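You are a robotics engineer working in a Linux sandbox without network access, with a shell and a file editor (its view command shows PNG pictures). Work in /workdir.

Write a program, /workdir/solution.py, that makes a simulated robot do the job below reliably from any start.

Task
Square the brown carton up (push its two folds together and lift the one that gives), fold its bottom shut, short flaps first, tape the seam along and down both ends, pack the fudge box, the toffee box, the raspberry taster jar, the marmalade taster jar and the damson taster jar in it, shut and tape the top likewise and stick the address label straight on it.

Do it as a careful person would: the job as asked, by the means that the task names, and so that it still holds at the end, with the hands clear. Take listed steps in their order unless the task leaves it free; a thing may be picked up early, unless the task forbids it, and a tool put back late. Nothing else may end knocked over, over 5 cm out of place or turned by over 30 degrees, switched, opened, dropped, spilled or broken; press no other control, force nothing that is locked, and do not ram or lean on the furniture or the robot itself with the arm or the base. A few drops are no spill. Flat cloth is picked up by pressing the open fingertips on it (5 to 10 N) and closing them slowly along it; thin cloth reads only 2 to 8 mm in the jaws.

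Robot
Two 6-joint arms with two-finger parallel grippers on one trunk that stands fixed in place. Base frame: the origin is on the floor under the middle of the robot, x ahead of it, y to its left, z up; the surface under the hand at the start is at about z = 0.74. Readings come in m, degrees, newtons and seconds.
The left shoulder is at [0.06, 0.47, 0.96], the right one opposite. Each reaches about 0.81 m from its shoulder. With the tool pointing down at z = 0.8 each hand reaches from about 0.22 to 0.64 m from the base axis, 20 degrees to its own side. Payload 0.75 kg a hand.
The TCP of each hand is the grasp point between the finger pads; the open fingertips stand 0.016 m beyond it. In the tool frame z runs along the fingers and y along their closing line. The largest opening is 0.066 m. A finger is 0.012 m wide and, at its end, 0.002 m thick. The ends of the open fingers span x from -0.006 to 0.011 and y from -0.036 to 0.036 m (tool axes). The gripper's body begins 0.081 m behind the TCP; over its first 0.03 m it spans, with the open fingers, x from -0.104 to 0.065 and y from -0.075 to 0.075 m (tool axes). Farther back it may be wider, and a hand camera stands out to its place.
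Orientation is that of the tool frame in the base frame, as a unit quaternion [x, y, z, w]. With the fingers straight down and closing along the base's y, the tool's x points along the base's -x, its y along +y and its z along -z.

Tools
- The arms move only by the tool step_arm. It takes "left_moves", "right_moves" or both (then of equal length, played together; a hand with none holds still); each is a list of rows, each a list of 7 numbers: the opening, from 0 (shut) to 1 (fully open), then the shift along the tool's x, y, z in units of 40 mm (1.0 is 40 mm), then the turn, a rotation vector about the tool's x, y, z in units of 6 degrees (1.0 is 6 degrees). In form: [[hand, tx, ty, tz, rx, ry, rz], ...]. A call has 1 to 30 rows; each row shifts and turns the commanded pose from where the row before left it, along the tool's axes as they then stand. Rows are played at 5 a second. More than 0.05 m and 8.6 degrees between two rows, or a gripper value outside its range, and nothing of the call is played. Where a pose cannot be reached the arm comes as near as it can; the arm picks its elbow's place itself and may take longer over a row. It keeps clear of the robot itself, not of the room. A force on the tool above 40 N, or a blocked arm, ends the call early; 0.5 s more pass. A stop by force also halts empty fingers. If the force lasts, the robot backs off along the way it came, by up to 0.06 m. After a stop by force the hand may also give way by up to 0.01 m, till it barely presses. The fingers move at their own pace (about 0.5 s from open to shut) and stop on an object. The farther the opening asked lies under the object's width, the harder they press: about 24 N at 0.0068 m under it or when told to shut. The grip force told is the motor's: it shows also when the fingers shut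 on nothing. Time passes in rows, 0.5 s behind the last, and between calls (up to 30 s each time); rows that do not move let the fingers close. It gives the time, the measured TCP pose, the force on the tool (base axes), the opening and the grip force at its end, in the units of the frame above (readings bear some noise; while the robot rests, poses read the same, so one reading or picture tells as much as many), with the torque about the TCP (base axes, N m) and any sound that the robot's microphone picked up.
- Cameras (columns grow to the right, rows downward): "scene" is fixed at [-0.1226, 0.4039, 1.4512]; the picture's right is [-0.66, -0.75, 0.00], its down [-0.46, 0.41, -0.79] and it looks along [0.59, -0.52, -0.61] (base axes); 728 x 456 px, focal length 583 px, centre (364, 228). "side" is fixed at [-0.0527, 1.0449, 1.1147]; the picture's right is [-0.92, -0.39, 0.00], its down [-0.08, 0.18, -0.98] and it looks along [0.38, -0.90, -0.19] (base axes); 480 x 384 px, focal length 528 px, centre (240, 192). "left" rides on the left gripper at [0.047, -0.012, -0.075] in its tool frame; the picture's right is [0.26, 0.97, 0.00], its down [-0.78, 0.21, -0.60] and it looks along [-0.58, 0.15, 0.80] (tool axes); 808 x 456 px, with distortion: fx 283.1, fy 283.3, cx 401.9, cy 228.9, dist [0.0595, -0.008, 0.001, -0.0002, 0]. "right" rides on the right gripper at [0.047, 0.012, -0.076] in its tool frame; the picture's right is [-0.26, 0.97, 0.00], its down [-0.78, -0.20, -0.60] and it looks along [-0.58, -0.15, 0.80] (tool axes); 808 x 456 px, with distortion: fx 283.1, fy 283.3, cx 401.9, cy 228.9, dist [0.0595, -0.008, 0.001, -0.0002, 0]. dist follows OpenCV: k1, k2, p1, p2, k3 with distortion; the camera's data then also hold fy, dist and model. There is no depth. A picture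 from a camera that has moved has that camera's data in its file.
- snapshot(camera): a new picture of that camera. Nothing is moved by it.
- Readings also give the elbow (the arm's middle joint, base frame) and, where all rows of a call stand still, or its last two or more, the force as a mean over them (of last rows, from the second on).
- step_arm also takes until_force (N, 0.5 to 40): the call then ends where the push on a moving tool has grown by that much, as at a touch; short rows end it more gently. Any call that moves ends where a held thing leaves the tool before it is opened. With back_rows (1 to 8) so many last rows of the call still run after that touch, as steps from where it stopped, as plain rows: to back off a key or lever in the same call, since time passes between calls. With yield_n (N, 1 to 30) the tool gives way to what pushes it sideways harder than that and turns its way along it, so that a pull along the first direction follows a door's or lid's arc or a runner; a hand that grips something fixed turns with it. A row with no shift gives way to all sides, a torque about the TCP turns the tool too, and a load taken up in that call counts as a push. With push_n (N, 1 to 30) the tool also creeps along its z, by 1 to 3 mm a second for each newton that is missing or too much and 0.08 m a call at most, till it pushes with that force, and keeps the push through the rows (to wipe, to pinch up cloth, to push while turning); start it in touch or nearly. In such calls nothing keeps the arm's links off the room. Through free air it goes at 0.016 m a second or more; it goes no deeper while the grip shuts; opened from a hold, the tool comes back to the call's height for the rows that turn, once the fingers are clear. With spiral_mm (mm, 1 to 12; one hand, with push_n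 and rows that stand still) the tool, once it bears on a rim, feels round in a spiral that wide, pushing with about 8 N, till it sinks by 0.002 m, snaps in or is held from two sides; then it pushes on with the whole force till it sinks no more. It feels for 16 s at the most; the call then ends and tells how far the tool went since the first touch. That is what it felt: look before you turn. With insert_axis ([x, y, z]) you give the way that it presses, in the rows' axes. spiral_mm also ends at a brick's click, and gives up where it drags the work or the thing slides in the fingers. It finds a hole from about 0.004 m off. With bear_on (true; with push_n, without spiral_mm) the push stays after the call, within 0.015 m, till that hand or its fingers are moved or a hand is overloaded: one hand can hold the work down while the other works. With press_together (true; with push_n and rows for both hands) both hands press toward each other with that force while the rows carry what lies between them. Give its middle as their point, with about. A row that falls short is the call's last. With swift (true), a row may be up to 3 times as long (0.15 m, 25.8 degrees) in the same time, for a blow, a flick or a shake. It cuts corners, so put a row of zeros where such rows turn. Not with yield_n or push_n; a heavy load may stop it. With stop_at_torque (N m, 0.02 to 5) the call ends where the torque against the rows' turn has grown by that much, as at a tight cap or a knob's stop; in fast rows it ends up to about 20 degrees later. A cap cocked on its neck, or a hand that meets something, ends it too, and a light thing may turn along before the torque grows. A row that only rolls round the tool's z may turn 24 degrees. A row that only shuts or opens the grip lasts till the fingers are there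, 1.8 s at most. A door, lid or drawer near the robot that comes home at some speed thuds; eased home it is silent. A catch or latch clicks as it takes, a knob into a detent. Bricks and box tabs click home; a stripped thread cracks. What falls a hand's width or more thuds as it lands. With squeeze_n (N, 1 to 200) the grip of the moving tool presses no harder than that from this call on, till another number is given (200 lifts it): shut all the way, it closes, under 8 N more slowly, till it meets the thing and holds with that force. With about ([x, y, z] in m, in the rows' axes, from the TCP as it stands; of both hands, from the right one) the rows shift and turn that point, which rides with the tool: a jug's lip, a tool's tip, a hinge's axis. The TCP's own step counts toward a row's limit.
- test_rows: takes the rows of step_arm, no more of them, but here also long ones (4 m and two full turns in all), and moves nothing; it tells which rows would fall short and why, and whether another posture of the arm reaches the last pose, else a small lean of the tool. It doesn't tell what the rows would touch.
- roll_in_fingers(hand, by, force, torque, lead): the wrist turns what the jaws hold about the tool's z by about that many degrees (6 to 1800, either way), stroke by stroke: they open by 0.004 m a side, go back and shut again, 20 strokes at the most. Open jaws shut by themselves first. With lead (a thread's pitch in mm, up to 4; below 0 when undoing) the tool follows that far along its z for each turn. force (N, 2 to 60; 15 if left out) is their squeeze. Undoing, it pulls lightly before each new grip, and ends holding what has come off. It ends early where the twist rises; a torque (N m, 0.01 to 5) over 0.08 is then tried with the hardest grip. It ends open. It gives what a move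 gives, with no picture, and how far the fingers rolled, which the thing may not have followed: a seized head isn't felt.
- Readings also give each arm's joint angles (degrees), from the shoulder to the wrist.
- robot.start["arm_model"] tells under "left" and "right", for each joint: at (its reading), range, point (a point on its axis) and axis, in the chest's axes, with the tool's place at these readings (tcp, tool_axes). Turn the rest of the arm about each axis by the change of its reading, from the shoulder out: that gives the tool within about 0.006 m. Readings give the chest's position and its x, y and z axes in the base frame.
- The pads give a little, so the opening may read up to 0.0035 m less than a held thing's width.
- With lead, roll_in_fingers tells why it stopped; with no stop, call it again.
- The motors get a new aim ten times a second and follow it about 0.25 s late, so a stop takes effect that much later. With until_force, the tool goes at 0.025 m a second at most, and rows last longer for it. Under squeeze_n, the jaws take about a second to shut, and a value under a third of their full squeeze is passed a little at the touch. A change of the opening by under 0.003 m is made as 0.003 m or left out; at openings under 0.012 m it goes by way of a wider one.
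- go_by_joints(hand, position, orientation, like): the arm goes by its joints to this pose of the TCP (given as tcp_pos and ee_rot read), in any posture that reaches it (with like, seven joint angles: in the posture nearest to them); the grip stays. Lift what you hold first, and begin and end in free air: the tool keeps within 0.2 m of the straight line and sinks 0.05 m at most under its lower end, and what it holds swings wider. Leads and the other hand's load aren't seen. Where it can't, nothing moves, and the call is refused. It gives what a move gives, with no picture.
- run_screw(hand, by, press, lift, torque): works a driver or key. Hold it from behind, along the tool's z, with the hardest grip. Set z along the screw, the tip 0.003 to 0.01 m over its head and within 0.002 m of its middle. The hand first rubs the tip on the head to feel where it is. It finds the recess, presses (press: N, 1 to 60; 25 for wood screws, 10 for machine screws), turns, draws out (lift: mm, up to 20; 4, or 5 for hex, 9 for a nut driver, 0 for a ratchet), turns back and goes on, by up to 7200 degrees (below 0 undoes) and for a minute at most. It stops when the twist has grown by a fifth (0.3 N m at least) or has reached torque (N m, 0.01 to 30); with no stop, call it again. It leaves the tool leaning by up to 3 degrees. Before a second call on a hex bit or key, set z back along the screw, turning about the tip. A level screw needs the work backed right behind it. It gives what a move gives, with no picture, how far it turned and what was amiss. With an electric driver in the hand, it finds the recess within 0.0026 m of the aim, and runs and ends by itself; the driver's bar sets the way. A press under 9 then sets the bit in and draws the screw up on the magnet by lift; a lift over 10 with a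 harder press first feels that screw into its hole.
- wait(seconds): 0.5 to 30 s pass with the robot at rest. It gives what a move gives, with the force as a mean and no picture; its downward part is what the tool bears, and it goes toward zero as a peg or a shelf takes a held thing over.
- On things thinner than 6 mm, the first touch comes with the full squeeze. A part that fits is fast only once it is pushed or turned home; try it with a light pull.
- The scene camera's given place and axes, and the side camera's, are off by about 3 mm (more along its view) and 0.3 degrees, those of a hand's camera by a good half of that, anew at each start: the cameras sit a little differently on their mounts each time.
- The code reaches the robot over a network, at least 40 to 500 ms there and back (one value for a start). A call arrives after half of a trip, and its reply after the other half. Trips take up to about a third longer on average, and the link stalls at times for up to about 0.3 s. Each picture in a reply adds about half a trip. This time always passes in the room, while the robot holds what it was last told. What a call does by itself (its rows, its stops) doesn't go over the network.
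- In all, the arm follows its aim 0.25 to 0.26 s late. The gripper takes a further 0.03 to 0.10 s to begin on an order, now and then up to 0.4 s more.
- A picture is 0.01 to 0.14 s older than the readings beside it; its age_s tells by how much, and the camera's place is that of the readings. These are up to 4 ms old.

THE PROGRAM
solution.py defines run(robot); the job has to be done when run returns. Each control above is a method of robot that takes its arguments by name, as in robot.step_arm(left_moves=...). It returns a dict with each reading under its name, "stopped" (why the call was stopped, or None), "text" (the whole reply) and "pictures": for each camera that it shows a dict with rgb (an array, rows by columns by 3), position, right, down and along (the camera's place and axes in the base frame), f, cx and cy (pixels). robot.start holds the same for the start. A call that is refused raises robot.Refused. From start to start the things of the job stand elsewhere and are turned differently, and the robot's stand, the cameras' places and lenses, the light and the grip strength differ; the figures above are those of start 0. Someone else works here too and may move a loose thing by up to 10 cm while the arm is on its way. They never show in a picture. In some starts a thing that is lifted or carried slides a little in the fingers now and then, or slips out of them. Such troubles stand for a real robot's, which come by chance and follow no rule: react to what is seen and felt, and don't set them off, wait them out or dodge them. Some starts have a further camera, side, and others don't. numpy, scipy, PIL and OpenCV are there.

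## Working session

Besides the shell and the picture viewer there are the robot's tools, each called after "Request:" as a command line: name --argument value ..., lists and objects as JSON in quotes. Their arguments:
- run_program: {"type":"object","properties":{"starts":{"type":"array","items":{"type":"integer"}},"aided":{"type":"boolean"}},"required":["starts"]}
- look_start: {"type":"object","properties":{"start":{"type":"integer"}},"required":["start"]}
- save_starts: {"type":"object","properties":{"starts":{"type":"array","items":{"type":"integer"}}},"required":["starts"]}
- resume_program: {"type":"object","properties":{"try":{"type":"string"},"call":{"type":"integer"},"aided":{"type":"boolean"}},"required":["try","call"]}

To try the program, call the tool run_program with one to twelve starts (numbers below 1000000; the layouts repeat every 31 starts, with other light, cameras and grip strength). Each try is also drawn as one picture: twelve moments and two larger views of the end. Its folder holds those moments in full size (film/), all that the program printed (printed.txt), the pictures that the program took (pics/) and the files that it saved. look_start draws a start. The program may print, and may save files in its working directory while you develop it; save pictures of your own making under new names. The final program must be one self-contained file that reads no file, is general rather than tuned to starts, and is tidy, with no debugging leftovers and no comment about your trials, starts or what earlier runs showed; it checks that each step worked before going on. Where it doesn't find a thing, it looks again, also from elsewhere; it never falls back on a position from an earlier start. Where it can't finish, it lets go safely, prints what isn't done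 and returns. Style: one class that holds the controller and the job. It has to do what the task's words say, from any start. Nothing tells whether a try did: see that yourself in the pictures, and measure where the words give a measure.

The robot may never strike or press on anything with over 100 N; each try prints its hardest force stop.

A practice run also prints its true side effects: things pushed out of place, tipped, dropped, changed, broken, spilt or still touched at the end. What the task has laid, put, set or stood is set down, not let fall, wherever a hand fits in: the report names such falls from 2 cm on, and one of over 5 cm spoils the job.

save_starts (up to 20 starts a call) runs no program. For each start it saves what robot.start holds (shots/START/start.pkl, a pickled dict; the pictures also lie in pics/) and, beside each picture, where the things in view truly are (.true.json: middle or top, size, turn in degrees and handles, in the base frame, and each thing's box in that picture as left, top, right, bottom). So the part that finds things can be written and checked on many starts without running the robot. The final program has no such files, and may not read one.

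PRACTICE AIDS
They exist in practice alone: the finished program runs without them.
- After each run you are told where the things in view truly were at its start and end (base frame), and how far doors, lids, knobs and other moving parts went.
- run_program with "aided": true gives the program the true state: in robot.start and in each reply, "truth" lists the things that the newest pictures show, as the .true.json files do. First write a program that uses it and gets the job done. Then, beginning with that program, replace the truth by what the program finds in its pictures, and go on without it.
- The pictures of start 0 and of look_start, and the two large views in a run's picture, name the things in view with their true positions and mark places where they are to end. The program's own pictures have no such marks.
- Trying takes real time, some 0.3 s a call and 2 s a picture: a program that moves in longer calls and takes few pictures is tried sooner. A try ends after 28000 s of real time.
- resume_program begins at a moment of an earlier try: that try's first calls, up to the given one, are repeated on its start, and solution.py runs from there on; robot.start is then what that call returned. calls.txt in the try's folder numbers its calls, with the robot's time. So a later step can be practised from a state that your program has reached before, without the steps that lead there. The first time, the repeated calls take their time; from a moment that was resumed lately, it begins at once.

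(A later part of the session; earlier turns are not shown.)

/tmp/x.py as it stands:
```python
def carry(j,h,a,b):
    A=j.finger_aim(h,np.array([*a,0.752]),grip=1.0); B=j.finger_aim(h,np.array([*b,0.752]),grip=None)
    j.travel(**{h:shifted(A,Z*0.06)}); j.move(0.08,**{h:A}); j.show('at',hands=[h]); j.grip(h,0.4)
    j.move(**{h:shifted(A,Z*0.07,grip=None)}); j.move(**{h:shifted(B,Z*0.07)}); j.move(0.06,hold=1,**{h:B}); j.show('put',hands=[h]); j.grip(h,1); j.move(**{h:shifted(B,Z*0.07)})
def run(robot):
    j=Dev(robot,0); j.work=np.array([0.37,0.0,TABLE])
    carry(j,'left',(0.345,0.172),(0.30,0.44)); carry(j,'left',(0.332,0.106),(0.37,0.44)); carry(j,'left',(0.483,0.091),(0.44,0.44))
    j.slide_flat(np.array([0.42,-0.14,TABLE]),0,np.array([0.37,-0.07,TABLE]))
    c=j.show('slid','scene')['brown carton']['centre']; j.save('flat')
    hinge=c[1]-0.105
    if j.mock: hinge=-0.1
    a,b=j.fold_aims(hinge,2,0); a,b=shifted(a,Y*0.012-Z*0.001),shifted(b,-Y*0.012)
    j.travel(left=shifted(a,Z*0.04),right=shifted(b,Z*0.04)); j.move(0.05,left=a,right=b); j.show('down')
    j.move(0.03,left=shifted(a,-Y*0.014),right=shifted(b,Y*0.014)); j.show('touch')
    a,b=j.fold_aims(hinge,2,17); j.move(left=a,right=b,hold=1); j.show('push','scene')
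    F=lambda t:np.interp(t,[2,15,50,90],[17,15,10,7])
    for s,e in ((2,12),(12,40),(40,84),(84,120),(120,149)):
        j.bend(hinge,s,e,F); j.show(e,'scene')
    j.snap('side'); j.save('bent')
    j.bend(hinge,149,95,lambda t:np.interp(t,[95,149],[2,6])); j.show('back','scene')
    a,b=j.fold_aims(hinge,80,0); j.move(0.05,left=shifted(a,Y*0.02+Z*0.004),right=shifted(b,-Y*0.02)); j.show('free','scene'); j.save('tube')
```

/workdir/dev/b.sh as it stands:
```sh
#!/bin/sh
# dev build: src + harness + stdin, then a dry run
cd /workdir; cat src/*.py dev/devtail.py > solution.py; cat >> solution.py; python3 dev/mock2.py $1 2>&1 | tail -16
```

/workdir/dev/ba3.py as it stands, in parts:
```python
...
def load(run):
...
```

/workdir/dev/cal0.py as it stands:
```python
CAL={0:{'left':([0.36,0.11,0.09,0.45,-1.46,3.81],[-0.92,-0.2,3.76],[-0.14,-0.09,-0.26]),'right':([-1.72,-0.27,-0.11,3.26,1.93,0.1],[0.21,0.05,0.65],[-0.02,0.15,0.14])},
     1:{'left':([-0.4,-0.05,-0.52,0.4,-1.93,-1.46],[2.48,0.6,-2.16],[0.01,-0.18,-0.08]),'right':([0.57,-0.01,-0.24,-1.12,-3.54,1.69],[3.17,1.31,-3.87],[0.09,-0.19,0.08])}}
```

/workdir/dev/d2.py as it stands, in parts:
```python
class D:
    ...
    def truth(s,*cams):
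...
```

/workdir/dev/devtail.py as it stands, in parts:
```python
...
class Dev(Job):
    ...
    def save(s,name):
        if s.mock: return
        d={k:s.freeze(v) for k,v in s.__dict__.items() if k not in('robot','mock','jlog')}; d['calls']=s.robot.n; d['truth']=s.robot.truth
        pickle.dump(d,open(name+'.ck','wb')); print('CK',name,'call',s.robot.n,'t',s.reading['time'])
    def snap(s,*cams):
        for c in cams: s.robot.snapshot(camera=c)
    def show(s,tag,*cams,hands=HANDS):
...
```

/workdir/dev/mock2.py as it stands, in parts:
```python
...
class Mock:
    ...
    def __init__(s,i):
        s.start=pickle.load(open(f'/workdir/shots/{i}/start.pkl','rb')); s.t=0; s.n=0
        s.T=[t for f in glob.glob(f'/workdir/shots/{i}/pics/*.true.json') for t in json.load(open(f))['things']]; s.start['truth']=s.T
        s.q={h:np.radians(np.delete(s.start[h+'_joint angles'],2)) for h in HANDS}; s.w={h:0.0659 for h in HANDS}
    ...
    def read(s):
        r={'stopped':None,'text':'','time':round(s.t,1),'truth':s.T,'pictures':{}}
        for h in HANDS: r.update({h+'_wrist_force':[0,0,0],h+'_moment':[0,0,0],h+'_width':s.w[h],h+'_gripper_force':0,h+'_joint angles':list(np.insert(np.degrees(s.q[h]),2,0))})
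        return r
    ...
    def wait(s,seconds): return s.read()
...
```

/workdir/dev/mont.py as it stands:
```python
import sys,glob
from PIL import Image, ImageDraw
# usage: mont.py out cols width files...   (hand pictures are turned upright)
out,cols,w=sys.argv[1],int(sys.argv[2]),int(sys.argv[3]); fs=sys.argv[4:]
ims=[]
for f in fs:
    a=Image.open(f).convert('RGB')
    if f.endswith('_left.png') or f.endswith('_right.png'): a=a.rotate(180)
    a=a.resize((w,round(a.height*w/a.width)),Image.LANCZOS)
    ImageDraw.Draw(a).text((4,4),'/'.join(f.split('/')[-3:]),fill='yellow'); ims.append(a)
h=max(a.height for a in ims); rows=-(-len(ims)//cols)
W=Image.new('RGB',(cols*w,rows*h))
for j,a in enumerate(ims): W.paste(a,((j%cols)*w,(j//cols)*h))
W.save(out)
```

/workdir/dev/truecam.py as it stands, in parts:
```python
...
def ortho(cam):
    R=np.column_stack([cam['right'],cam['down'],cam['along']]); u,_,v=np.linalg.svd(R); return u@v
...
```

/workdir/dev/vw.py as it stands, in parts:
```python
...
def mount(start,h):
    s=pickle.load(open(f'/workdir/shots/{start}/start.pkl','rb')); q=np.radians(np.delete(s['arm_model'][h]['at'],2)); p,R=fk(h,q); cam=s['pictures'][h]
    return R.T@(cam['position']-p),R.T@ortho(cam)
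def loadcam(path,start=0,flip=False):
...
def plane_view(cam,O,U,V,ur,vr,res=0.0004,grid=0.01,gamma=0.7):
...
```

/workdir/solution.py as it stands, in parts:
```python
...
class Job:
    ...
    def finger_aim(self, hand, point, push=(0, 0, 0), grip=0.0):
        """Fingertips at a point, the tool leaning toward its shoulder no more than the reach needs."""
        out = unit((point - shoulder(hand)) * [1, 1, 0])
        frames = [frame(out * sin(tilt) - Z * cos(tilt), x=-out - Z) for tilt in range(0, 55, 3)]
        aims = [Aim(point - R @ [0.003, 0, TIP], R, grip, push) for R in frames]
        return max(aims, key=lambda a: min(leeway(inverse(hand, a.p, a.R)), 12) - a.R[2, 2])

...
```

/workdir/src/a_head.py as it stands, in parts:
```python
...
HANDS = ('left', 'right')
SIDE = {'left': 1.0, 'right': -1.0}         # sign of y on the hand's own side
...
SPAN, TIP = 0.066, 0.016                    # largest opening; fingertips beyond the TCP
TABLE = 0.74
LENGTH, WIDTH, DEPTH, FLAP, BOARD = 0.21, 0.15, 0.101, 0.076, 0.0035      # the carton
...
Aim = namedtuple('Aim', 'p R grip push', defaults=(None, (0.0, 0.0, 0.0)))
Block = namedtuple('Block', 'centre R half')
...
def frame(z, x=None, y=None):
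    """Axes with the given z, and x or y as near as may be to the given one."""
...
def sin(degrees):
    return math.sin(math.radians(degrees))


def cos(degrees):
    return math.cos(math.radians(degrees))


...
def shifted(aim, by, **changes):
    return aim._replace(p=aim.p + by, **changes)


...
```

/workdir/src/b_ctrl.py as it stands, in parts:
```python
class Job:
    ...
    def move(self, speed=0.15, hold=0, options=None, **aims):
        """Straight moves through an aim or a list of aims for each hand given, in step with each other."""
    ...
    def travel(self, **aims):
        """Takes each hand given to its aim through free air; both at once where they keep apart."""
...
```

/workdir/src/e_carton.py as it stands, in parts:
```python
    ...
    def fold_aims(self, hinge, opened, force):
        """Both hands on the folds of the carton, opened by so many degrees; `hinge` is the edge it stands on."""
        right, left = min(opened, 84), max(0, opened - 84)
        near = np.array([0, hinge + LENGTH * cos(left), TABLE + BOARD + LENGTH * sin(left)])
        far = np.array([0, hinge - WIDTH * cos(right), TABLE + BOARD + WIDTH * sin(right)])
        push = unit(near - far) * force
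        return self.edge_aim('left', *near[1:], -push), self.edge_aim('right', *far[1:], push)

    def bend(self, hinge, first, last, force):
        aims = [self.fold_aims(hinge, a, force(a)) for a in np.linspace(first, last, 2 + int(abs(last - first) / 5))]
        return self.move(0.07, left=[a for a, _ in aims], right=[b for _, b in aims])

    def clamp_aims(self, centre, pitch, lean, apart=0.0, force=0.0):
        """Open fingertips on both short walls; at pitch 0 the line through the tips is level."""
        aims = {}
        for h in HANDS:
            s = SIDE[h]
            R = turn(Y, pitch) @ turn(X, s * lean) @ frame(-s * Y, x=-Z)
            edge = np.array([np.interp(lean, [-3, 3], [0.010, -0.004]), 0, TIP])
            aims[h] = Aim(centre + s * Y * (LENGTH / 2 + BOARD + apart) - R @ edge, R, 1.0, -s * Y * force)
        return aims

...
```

```bash
cd /workdir
grep CK runs/021_start0/printed.txt; dev/b.sh <<'E'
def run(robot):
    j=Dev(robot,ck='021_start0/tube')
    c=np.array([0.377,-0.001,0.818]); j.blocks['carton']=Block(c,np.eye(3),np.array([0.127,0.115,0.08]))
    j.move(left=shifted(j.aim['left'],Y*0.04+Z*0.03),right=shifted(j.aim['right'],-Y*0.04))
    j.travel(**j.clamp_aims(c,0,25,0.035)); j.move(0.05,**j.clamp_aims(c,0,25,0.0)); j.move(hold=1,**j.clamp_aims(c,0,25,0,8)); j.show('clamp','scene')
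    up=np.array([0.37,0,0.915]); A=[j.clamp_aims(up,0,0,0,8)]+[j.clamp_aims(up,p,0,0,8) for p in (30,60,90)]
    j.move(0.08,**A[0]); j.show('up','scene')
    j.move(0.1,**{h:[a[h] for a in A[1:]] for h in HANDS}); j.show('turned','scene')
    c=np.array([0.37,0,TABLE+FLAP+DEPTH/2]); j.move(0.05,hold=1,**j.clamp_aims(c,90,0,0,8)); j.show('down','scene')
    j.move(**j.clamp_aims(c,90,0,0,0)); j.move(0.05,**j.clamp_aims(c,90,0,0.04,0)); T=j.show('free','scene','side'); j.save('stood')
    j.blocks['carton']=Block(c,np.eye(3),np.array([0.08,0.11,0.127]))
    rim=TABLE+FLAP+DEPTH
    def fa(h,a,r=0.05,lean=None):
        s=SIDE[h]; lean=np.interp(a,[0,90,130],[50,25,0]); R=frame([0,-s*sin(lean),-cos(lean)],x=-X)
        p=np.array([0.37,s*(LENGTH/2-r*sin(a)+0.005*cos(a)),rim-0.004+r*cos(a)+0.005*sin(a)])
        return Aim(p-R@[0.003,0,TIP],R,0.0)
    j.travel(**{h:fa(h,-25) for h in HANDS})
    for a0,a1 in ((-25,45),(45,90),(90,105)):
        j.move(0.05,**{h:[fa(h,a) for a in np.linspace(a0,a1,5)[1:]] for h in HANDS}); j.show(a1,'scene')
    j.save('short')
    j.move(0.05,**{h:[fa(h,a) for a in (90,70,50,30,10)] for h in HANDS}); j.show('rel','scene','side')
E
```

```text
Traceback (most recent call last):
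  File "/workdir/dev/mock2.py", line 34, in <module>
    with contextlib.redirect_stdout(buf): G['run'](m)
                                          ~~~~~~~~^^^
  File "/workdir/solution.py", line 453, in run
    j=Dev(robot,ck='021_start0/tube')
  File "/workdir/solution.py", line 418, in __init__
    d=pickle.load(open(f'/workdir/runs/{ck}.ck','rb')); s.robot.n=d.pop('calls'); s.robot.truth=d.pop('truth')
                  ~~~~^^^^^^^^^^^^^^^^^^^^^^^^^^^^^^^
FileNotFoundError: [Errno 2] No such file or directory: '/workdir/runs/021_start0/tube.ck'
```

```bash
cd /workdir; ls runs/021_start0; tail -3 runs/021_start0/printed.txt | cut -c1-150; tail -2 runs/021_start0/calls.txt; grep -n "mock" dev/devtail.py | cut -c1-160
```

```text
calls.txt
film
film.png
pics
printed.txt
solution.py
149 l[410,18,929] b[-37,-28,3] F[-8,27,3] r[390,-129,891] b[-20,10,-1] F[-3,-18,-1] | w=135 w=135 c[399,-31,838] y-100 t61
back l[377,109,784] b[-4,-1,-2] F[1,3,4] r[374,-113,892] b[-4,-6,-2] F[4,3,4] | w=97 w=97 c[379,9,763] y-88 t12
free l[372,130,747] b[1,2,0] F[1,-1,4] r[369,-149,885] b[1,0,4] F[10,6,-5] | w=82 w=82 c[377,9,742] y-87 t0
50 88.0 s step_arm
51 88.2 s snapshot
21:        super().__init__(Count(robot)); s.mock=hasattr(robot,'mock'); s.jlog=[]
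28:            if s.mock: robot.set(s.command,s.aim); s.reading=robot.read()
40:        if s.mock: return
41:        d={k:s.freeze(v) for k,v in s.__dict__.items() if k not in('robot','mock','jlog')}; d['calls']=s.robot.n; d['truth']=s.robot.truth
58:        if not s.mock: pickle.dump(s.jlog,open('jlog.pkl','wb'))
```

```bash
cd /workdir; sed -i "s/s.mock=hasattr(robot,'mock')/s.mock=type(robot).__name__=='Mock'/" dev/devtail.py
python3 - <<'E'
t=open('solution.py').read(); new=t[t.index("    c=np.array([0.377,-0.001"):]
old=open('/tmp/x.py').read()
old=old.replace("j.travel(**{h:shifted(A,Z*0.06)}); j.move(0.08,**{h:A}); j.show('at',hands=[h])","j.travel(**{h:shifted(A,Z*0.06)}); j.snap(h); a=j.robot.truth[n+' taster jar']['centre'][:2]; A=j.finger_aim(h,np.array([*a,0.752]),grip=1.0); j.move(**{h:shifted(A,Z*0.06)}); j.move(0.08,**{h:A})").replace('def carry(j,h,a,b)','def carry(j,h,n,a,b)').replace("j.show('put',hands=[h]); ","")
old=old.replace("'left',(0.345","'left','damson',(0.345").replace("'left',(0.332","'left','raspberry',(0.332").replace("'left',(0.483","'left','marmalade',(0.483")
old=old.replace("((2,12),(12,40),(40,84),(84,120),(120,149))","((2,12),(12,84),(84,132))").replace("149,95,lambda t:np.interp(t,[95,149]","132,90,lambda t:np.interp(t,[90,132]").replace("j.snap('side'); ","")
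open('/tmp/y.py','w').write(old+new)
E
dev/b.sh < /tmp/y.py
```

```text
mock ok 115 s
```

Request:
run_program --starts '[0]' --aided true

```text
start 0: the program ran to its end; ended at 123 s after 77 calls; force stops 0; side effects: none; picture: runs/022_start0/film.png
truly, at the start (base frame, m): brown carton middle [0.42, -0.065, 0.742], turned -90.0 degrees; fudge box middle [0.609, -0.219, 0.754], turned -16.0 degrees; brown carton inside top [0.375, -0.065, 0.818], turned -90.0 degrees; toffee box middle [0.613, -0.3, 0.757], turned 19.0 degrees; raspberry taster jar middle [0.332, 0.106, 0.761], turned 81.0 degrees; marmalade taster jar middle [0.483, 0.091, 0.761], turned -70.0 degrees; damson taster jar middle [0.345, 0.172, 0.761], turned -23.0 degrees; address label middle [0.63, 0.07, 0.815], turned -90.0 degrees; brown carton back bottom flap middle [0.331, -0.215, 0.751], turned to 0.0 degrees (shut 90.0, open 0.0); brown carton back wall middle [0.42, -0.215, 0.751], turned to 178.0 degrees (shut 90.0, open 0.0); brown carton left bottom flap middle [0.335, -0.035, 0.748], turned to 0.0 degrees (shut 90.0, open 0.0); brown carton back top flap middle [0.509, -0.215, 0.751], turned to 0.0 degrees (shut 90.0, open 0.0); brown carton front bottom flap middle [0.331, -0.065, 0.742], turned to 0.0 degrees (shut 90.0, open 0.0); brown carton left wall middle [0.42, -0.035, 0.748], turned to 2.0 degrees (shut 90.0, open 0.0); brown carton front top flap middle [0.509, -0.065, 0.742], turned to 0.0 degrees (shut 90.0, open 0.0); brown carton left top flap middle [0.505, -0.035, 0.748], turned to 0.0 degrees (shut 90.0, open 0.0)
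truly, at the end (base frame, m): brown carton middle [0.361, 0.148, 0.742], turned -91.0 degrees; fudge box middle [0.609, -0.219, 0.754], turned -16.0 degrees; brown carton inside top [0.316, 0.149, 0.818], turned -91.0 degrees; toffee box middle [0.613, -0.3, 0.757], turned 19.0 degrees; raspberry taster jar middle [0.366, 0.44, 0.761], turned 137.0 degrees; marmalade taster jar middle [0.438, 0.443, 0.761], turned -34.0 degrees; damson taster jar middle [0.298, 0.44, 0.761], turned 16.0 degrees; address label middle [0.63, 0.07, 0.815], turned -90.0 degrees; brown carton back wall middle [0.359, 0.052, 0.861], turned to 129.9 degrees (shut 90.0, open 0.0); brown carton back top flap middle [0.448, 0.051, 0.861], turned to 0.1 degrees (shut 90.0, open 0.0); brown carton back bottom flap middle [0.27, 0.053, 0.861], turned to 0.1 degrees (shut 90.0, open 0.0); brown carton left wall middle [0.361, 0.206, 0.803], turned to 50.1 degrees (shut 90.0, open 0.0); brown carton right wall middle [0.358, -0.006, 0.8], turned to 50.1 degrees (shut 90.0, open 0.0); brown carton left top flap middle [0.446, 0.205, 0.803], turned to 0.0 degrees (shut 90.0, open 0.0); brown carton right top flap middle [0.443, -0.007, 0.8], turned to 0.0 degrees (shut 90.0, open 0.0); brown carton left bottom flap middle [0.276, 0.208, 0.803], turned to 0.0 degrees (shut 90.0, open 0.0)
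truly, parts that move: brown carton back bottom flap turns from 90 (shut) to 0 (open) degrees: 0 at the start, 0 to 0.1 on the way, 0.1 at the end; brown carton back wall turns from 90 (shut) to 0 (open) degrees: 178 at the start, 45 to 178 on the way, 129.9 at the end; brown carton left bottom flap turns from 90 (shut) to 0 (open) degrees: 0 at the start, 0 to 0 on the way, 0 at the end; brown carton back top flap turns from 90 (shut) to 0 (open) degrees: 0 at the start, 0 to 0.1 on the way, 0.1 at the end; brown carton front bottom flap turns from 90 (shut) to 0 (open) degrees: 0 at the start, 0 to 0.4 on the way, 0.4 at the end; brown carton left wall turns from 90 (shut) to 0 (open) degrees: 2 at the start, 2 to 135 on the way, 50.1 at the end; brown carton front top flap turns from 90 (shut) to 0 (open) degrees: 0 at the start, 0 to 0.3 on the way, 0.2 at the end; brown carton left top flap turns from 90 (shut) to 0 (open) degrees: 0 at the start, 0 to 0 on the way, 0 at the end
slid l[373,59,795] b[-2,-1,5] F[2,-2,-8] r[373,-198,799] b[-1,0,1] F[1,1,-7] | w=2 c[376,1,742] y-90 t0
CK flat call 37 t 58.8
down l[377,118,742] b[-4,2,-1] F[-4,4,5] r[373,-267,747] b[-3,-2,-1] F[-9,-4,12]
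touch l[375,103,742] b[-2,2,-1] F[-5,4,4] r[374,-266,747] b[-4,11,-1] F[-13,-19,25]
push l[380,105,748] b[-7,2,-6] F[7,12,-8] r[377,-253,753] b[-7,-4,-6] F[-2,-17,4] | w=4 c[382,5,744] y-89 t1
12 l[379,104,748] b[-6,3,-6] F[2,11,-8] r[375,-250,779] b[-5,-4,-7] F[7,-11,-9] | w=16 c[382,4,744] y-89 t1
84 l[373,101,748] b[0,7,-6] F[3,2,-10] r[370,-115,894] b[0,-8,-4] F[-4,-7,8] | w=91 w=91 c[379,-1,745] y-87 t2
132 l[378,36,899] b[-5,2,-1] F[-1,6,-7] r[374,-116,894] b[-4,-7,-3] F[1,-5,4] | w=135 w=135 c[377,-31,821] y-91 t48
CK bent call 48 t 79.7
back l[374,104,765] b[-1,2,-1] F[-2,2,4] r[370,-113,893] b[0,-10,-3] F[4,2,7] | w=94 w=94 c[375,2,754] y-90 t7
free l[373,126,746] b[0,1,1] F[0,-1,4] r[367,-152,886] b[3,-1,3] F[8,7,-5] | w=75 w=75 c[375,3,742] y-90 t0
CK tube call 52 t 86.2
clamp l[376,99,818] b[1,10,-4] F[-5,4,3] r[376,-103,817] b[1,-8,-2] F[-5,-5,3] | w=62 c[374,20,759] y-89 t10
up l[364,101,917] b[6,7,1] F[8,-4,-8] r[364,-101,915] b[6,-8,3] F[8,4,-8] | w=73 c[373,48,742] y-89 t0
turned l[369,100,917] b[4,9,-2] F[-4,2,4] r[370,-100,917] b[3,-8,-2] F[-1,-2,4] | w=62 c[366,72,742] y-94 t0
down l[369,100,870] b[4,8,-3] F[-6,2,7] r[369,-101,868] b[4,-8,-1] F[-5,-4,7] | w=34 c[369,127,743] y-94 t1
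free l[373,147,866] b[0,2,0] F[6,-3,-9] r[372,-146,865] b[1,-2,1] F[4,3,-9] | w=39 c[360,149,742] y-91 t0
CK stood call 67 t 106.2
45 l[372,73,951] b[1,0,0] F[-9,7,-1] r[373,-74,950] b[0,0,2] F[-8,-7,-2] | w=50 c[361,148,742] y-91 t0
90 l[373,54,918] b[0,1,0] F[-8,7,0] r[373,-55,915] b[0,0,3] F[-8,-9,-1] | w=50 c[361,148,742] y-91 t0
105 l[374,55,903] b[-1,1,1] F[-10,10,-2] r[374,-55,902] b[-1,0,3] F[-8,-10,-2] | w=50 c[361,148,742] y-91 t0
CK short call 74 t 119.6
rel l[374,103,961] b[-1,-2,2] F[10,-7,-2] r[374,-102,959] b[-1,1,4] F[9,7,-4] | w=50 w=50 c[361,148,742] y-91 t0
```

```bash
cd /workdir; r=$(ls -d runs/*/ | tail -1); python3 dev/mont.py pics/a.png 4 400 $(ls $r/pics/*.png | tail -12)
```

```text
(no output)
```

View /workdir/pics/a.png

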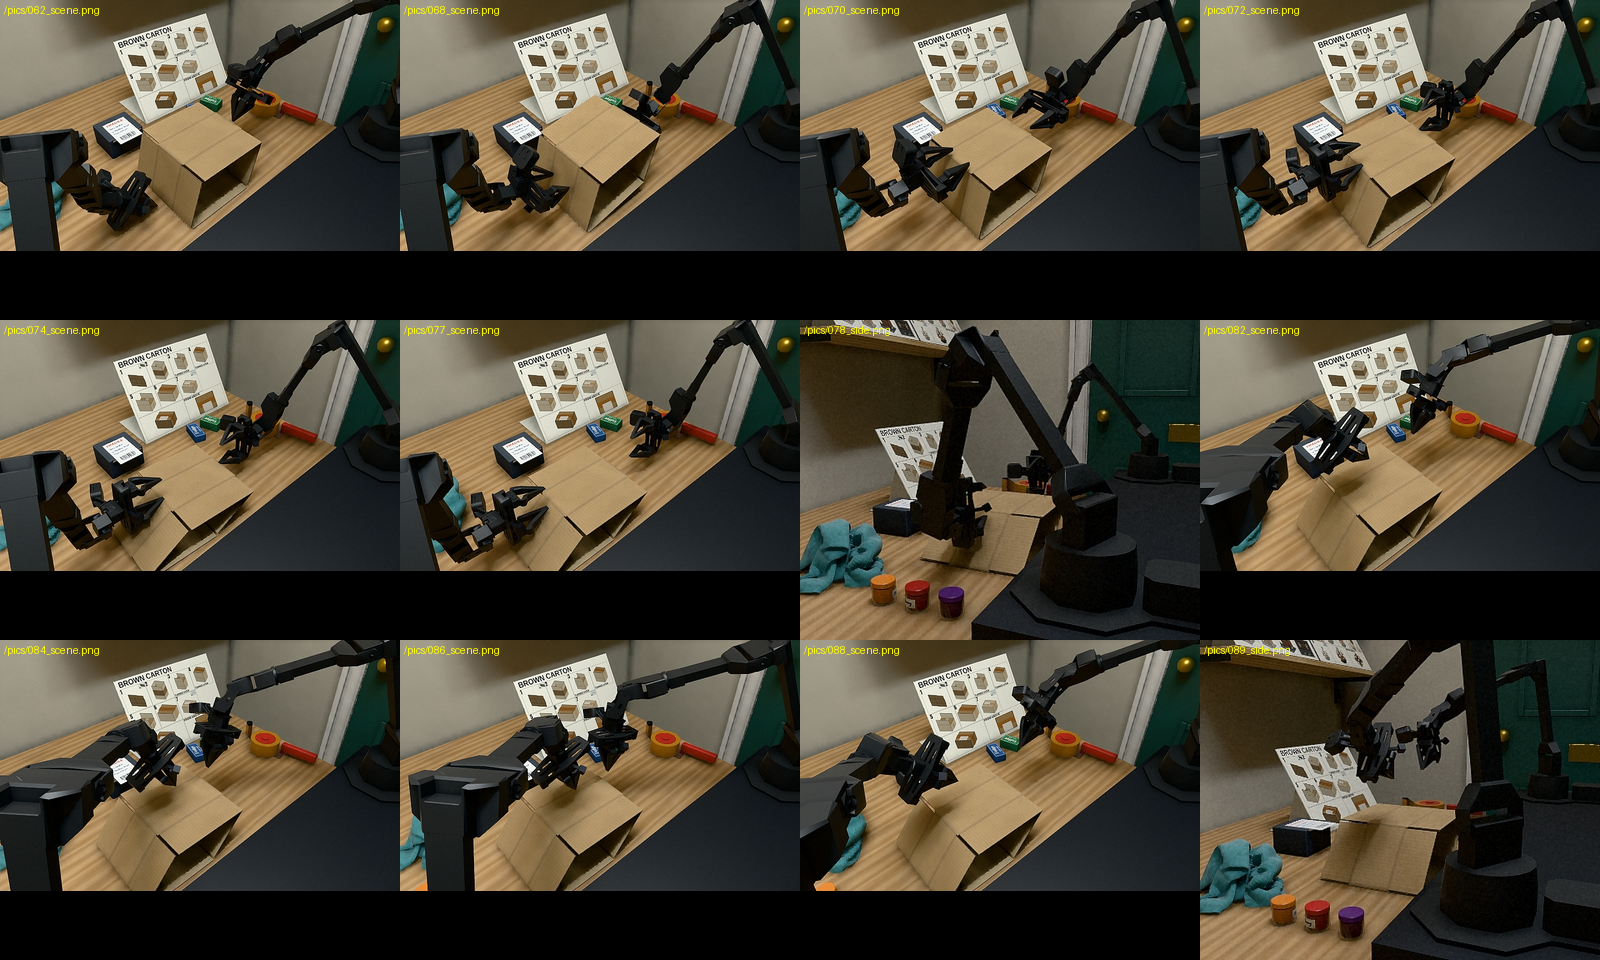

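```bash
cd /workdir; python3 - <<'E'
s=open('src/e_carton.py').read()
s=s.replace('''    def clamp_aims(self, centre, pitch, lean, apart=0.0, force=0.0):
        """Open fingertips on both short walls; at pitch 0 the line through the tips is level."""''','''    def clamp_aims(self, centre, pitch, lean=0, apart=0.0, force=0.0):
        """Open fingertips on both short walls; at pitch 0 the line through the tips is level."""''')
open('src/e_carton.py','w').write(s)
E
cat > /tmp/flap.py <<'E'
def fa(h,a,r=0.05,lean=None):
    rim=TABLE+FLAP+DEPTH
    s=SIDE[h]; lean=np.interp(a,[0,90,130],[50,25,0]); R=frame([0,-s*sin(lean),-cos(lean)],x=-X)
    p=np.array([0.37,s*(LENGTH/2-r*sin(a)+0.005*cos(a)),rim-0.004+r*cos(a)+0.005*sin(a)])
    return Aim(p-R@[0.003,0,TIP],R,0.0)
E
cat /tmp/flap.py - <<'E' | dev/b.sh
def run(robot):
    j=Dev(robot,ck='022_start0/bent'); hinge=-0.104
    robot=j.robot; robot.wait(seconds=12)
    j.bend(hinge,132,90,lambda t:np.interp(t,[90,132],[2,6]))
    a,b=j.fold_aims(hinge,74,0); j.move(0.05,left=shifted(a,Y*0.02+Z*0.004),right=shifted(b,-Y*0.02)); T=j.show('free','scene'); j.save('tube')
    c=np.array(T['brown carton']['centre']); th=T['brown carton left wall']['now']; c=np.array([c[0],c[1]-0.075*cos(th),0.824])
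    if j.mock: c=np.array([0.37,0,0.824])
    j.blocks['carton']=Block(c,np.eye(3),np.array([0.127,0.115,0.08]))
    j.move(left=shifted(j.aim['left'],Y*0.04+Z*0.03),right=shifted(j.aim['right'],-Y*0.04))
    j.travel(**j.clamp_aims(c+Z*0.02,90,0,0.035)); j.move(0.05,**j.clamp_aims(c,90,0,0.03)); j.move(0.05,**j.clamp_aims(c,90,0,0.0)); j.show('touch','scene'); j.move(hold=1,**j.clamp_aims(c,90,0,0,10)); j.show('clamp','scene')
    up=np.array([0.37,0,0.92]); A=[j.clamp_aims(up,p,0,0,10) for p in (90,120,150,180)]
    j.move(0.08,**A[0]); j.show('up','scene')
    j.move(0.1,**{h:[a[h] for a in A[1:]] for h in HANDS}); j.show('turned','scene')
    c=np.array([0.37,0,TABLE+FLAP+DEPTH/2]); j.move(0.05,hold=1,**j.clamp_aims(c,180,0,0,10)); j.show('down','scene')
    j.move(**j.clamp_aims(c,180,0,0,0)); j.move(0.05,**j.clamp_aims(c,180,0,0.04,0)); T=j.show('free','scene','side'); j.save('stood')
    j.blocks['carton']=Block(c,np.eye(3),np.array([0.08,0.11,0.127]))
    j.travel(**{h:fa(h,-25) for h in HANDS})
    for a0,a1 in ((-25,45),(45,90),(90,105)):
        j.move(0.05,**{h:[fa(h,a) for a in np.linspace(a0,a1,5)[1:]] for h in HANDS}); j.show(a1,'scene')
    j.save('short')
    j.move(0.05,**{h:[fa(h,a) for a in (90,70,50,30,10)] for h in HANDS}); j.show('rel','scene','side')
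E
```

```text
mock ok 41 s
```

Request:
resume_program --try "022_start0" --call 48 --aided true

```text
start 0: the program ran to its end; ended at 137 s after 31 calls; force stops 0; side effects: none; picture: runs/023_start0/film.png
truly, at the start (base frame, m): brown carton middle [0.42, -0.065, 0.742], turned -90.0 degrees; fudge box middle [0.609, -0.219, 0.754], turned -16.0 degrees; brown carton inside top [0.375, -0.065, 0.818], turned -90.0 degrees; toffee box middle [0.613, -0.3, 0.757], turned 19.0 degrees; raspberry taster jar middle [0.332, 0.106, 0.761], turned 81.0 degrees; marmalade taster jar middle [0.483, 0.091, 0.761], turned -70.0 degrees; damson taster jar middle [0.345, 0.172, 0.761], turned -23.0 degrees; address label middle [0.63, 0.07, 0.815], turned -90.0 degrees; brown carton back bottom flap middle [0.331, -0.215, 0.751], turned to 0.0 degrees (shut 90.0, open 0.0); brown carton back wall middle [0.42, -0.215, 0.751], turned to 178.0 degrees (shut 90.0, open 0.0); brown carton left bottom flap middle [0.335, -0.035, 0.748], turned to 0.0 degrees (shut 90.0, open 0.0); brown carton back top flap middle [0.509, -0.215, 0.751], turned to 0.0 degrees (shut 90.0, open 0.0); brown carton front bottom flap middle [0.331, -0.065, 0.742], turned to 0.0 degrees (shut 90.0, open 0.0); brown carton left wall middle [0.42, -0.035, 0.748], turned to 2.0 degrees (shut 90.0, open 0.0); brown carton front top flap middle [0.509, -0.065, 0.742], turned to 0.0 degrees (shut 90.0, open 0.0); brown carton left top flap middle [0.505, -0.035, 0.748], turned to 0.0 degrees (shut 90.0, open 0.0)
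truly, at the end (base frame, m): brown carton middle [0.286, 0.001, 0.866], turned -90.0 degrees; fudge box middle [0.609, -0.219, 0.754], turned -16.0 degrees; brown carton inside top [0.362, 0.002, 0.911], turned -90.0 degrees; toffee box middle [0.613, -0.3, 0.757], turned 19.0 degrees; raspberry taster jar middle [0.366, 0.44, 0.761], turned 137.0 degrees; marmalade taster jar middle [0.438, 0.443, 0.761], turned -34.0 degrees; damson taster jar middle [0.298, 0.44, 0.761], turned 16.0 degrees; address label middle [0.63, 0.07, 0.815], turned -90.0 degrees; brown carton right bottom flap middle [0.363, -0.075, 0.936], turned to 52.7 degrees (shut 90.0, open 0.0); brown carton left bottom flap middle [0.362, 0.078, 0.937], turned to 50.9 degrees (shut 90.0, open 0.0); brown carton right wall middle [0.363, -0.106, 0.866], turned to 89.6 degrees (shut 90.0, open 0.0); brown carton left wall middle [0.362, 0.108, 0.866], turned to 89.6 degrees (shut 90.0, open 0.0); brown carton back bottom flap middle [0.439, 0.001, 0.955], turned to 0.0 degrees (shut 90.0, open 0.0); brown carton front bottom flap middle [0.286, 0.001, 0.955], turned to 0.0 degrees (shut 90.0, open 0.0); brown carton back wall middle [0.439, 0.001, 0.866], turned to 90.4 degrees (shut 90.0, open 0.0); brown carton right top flap middle [0.363, -0.106, 0.782], turned to 0.0 degrees (shut 90.0, open 0.0)
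truly, parts that move: brown carton back bottom flap turns from 90 (shut) to 0 (open) degrees: 0 at the start, 0 to 0 on the way, 0 at the end; brown carton back wall turns from 90 (shut) to 0 (open) degrees: 178 at the start, 45 to 178 on the way, 90.4 at the end; brown carton left bottom flap turns from 90 (shut) to 0 (open) degrees: 0 at the start, 0 to 99 on the way, 50.9 at the end; brown carton back top flap turns from 90 (shut) to 0 (open) degrees: 0 at the start, 0 to 0 on the way, 0 at the end; brown carton front bottom flap turns from 90 (shut) to 0 (open) degrees: 0 at the start, 0 to 0.1 on the way, 0 at the end; brown carton left wall turns from 90 (shut) to 0 (open) degrees: 2 at the start, 2 to 135 on the way, 89.6 at the end; brown carton front top flap turns from 90 (shut) to 0 (open) degrees: 0 at the start, 0 to 0.3 on the way, 0.2 at the end; brown carton left top flap turns from 90 (shut) to 0 (open) degrees: 0 at the start, 0 to 0 on the way, 0 at the end
free l[373,126,746] b[0,1,0] F[0,-2,2] r[369,-168,883] b[1,-1,2] F[9,7,-5] | w=80 w=80 c[375,3,742] y-90 t0
CK tube call 52 t 98.8
touch l[384,99,824] b[-6,0,0] F[-5,6,7] r[383,-118,824] b[-5,0,0] F[-2,-2,4] | w=89 w=89 c[378,-5,742] y-90 t0
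clamp l[383,98,823] b[-5,1,1] F[-5,12,4] r[383,-117,822] b[-5,-1,2] F[-2,-11,5] | w=90 w=90 c[378,-7,742] y-90 t0
up l[373,106,918] b[0,2,2] F[7,3,-9] r[375,-109,917] b[-2,0,3] F[8,-5,-9] | w=90 w=90 c[368,1,836] y-89 t0
turned l[370,107,916] b[0,1,1] F[4,5,0] r[370,-108,914] b[0,-1,3] F[4,-6,-1] | w=90 w=90 c[289,1,918] y-89 t89
down l[372,107,865] b[-2,1,-1] F[-6,13,6] r[372,-108,863] b[-2,0,0] F[-5,-12,6] | w=90 w=90 c[291,1,867] y-89 t89
free l[370,147,863] b[0,1,1] F[7,-3,-9] r[369,-147,863] b[1,-1,0] F[6,3,-11] | w=90 w=90 c[292,1,866] y-89 t90
CK stood call 69 t 121.5
45 l[383,82,952] b[-10,-9,0] F[-6,11,0] r[385,-84,952] b[-12,10,0] F[-7,-12,1] | lb=34 w=90 rb=33 w=90 c[292,1,866] y-89 t90
90 l[382,61,920] b[-9,-6,-2] F[-6,10,2] r[384,-61,919] b[-11,6,-1] F[-6,-11,3] | lb=84 w=90 rb=86 w=90 c[291,1,866] y-89 t90
105 l[381,60,909] b[-8,-4,-4] F[-5,11,2] r[381,-58,906] b[-8,3,-1] F[-6,-10,2] | lb=99 w=90 rb=102 w=90 c[289,1,866] y-89 t90
CK short call 76 t 133.4
rel l[374,102,960] b[-1,-1,3] F[10,-7,-3] r[373,-101,959] b[0,0,4] F[10,8,-3] | lb=51 w=90 rb=53 w=90 c[286,1,866] y-90 t90
```

```bash
cd /workdir; r=$(ls -d runs/*/ | tail -1); python3 dev/mont.py pics/a.png 4 400 $(ls $r/pics/*.png | tail -12)
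```

```text
(no output)
```

View /workdir/pics/a.png

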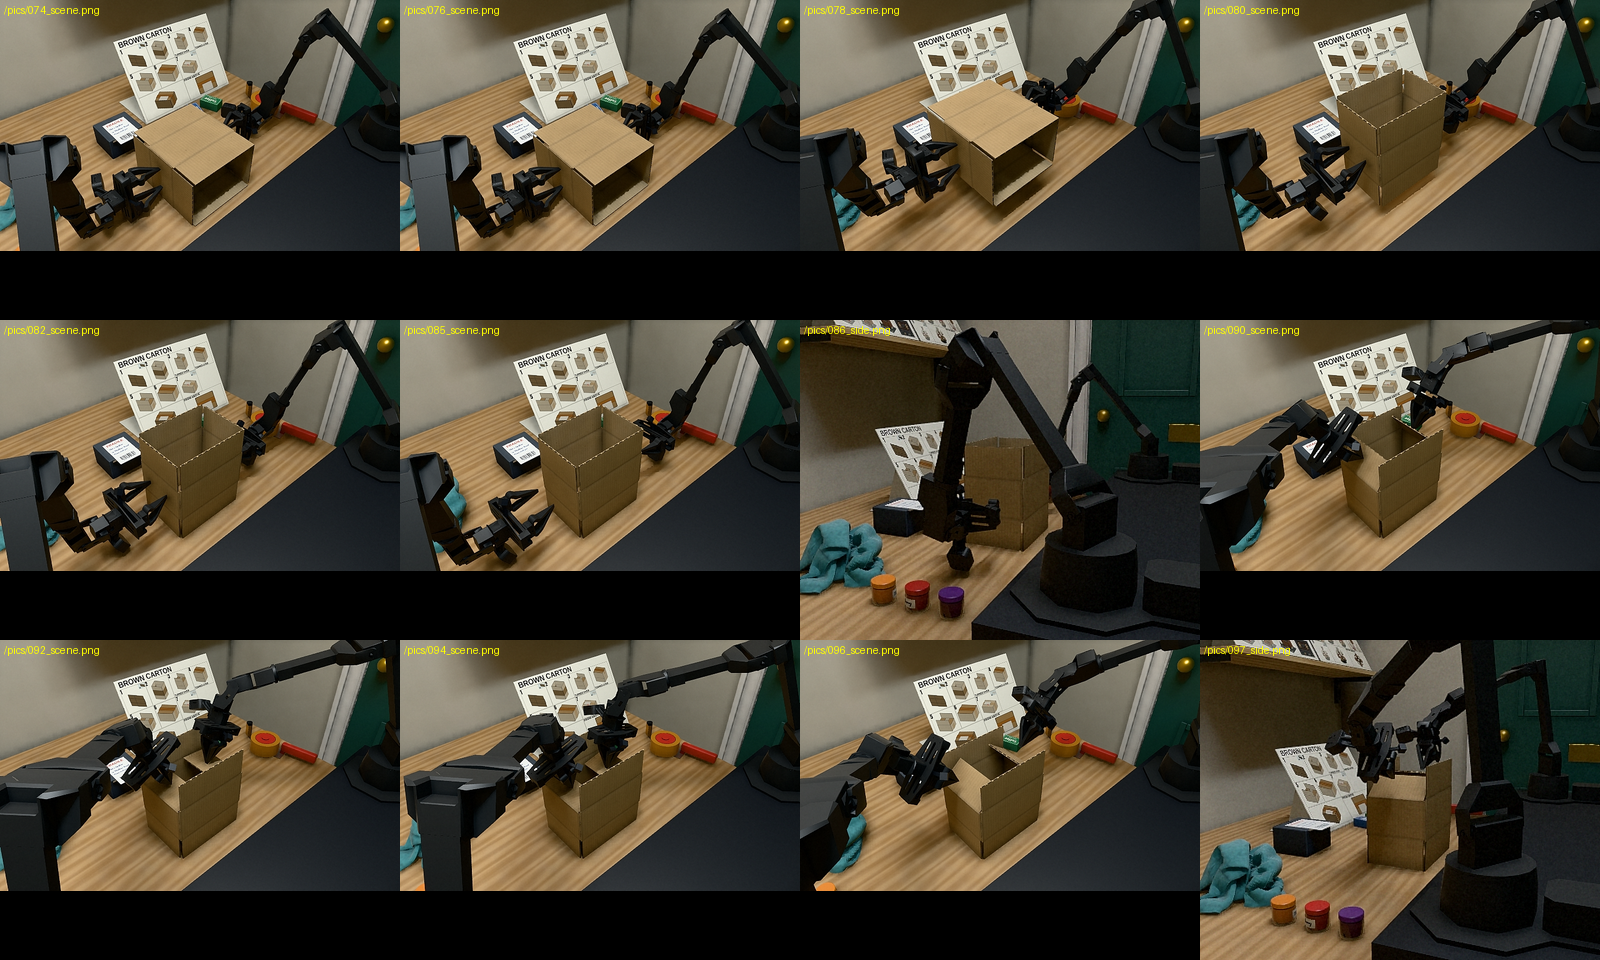

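```bash
cd /workdir
python3 - <<'E'
import sys; sys.path.insert(0,'dev')
from vw import *
ims=[]
for i in (0,20,8,14,17,16):
    row=None
    for h in ('left','right'):
        cam=json.load(open(f'shots/{i}/pics/000_{h}.json')) if 0 else None
    s=pickle.load(open(f'shots/{i}/start.pkl','rb'))
    out=[]
    for h in ('left','right'):
        cam=dict(s['pictures'][h]); cam['img']=np.ascontiguousarray(cam['rgb'][...,::-1]); cam['R']=ortho(cam); cam['c']=np.array(cam['position'])
        y=cam['c'][1]
        out.append(plane_view(cam,[0,0,0.74],[0,-1,0],[1,0,0],(-y-0.2,-y+0.2),(0.12,0.42),res=0.001,grid=0.01)[:300,:400])
    im=np.hstack(out); cv2.putText(im,str(i),(5,20),0,0.7,(0,255,255),2); ims.append(im)
cv2.imwrite('pics/a.png',np.vstack([np.hstack(ims[k:k+2]) for k in (0,2,4)]))
E
```

```text
(no output)
```

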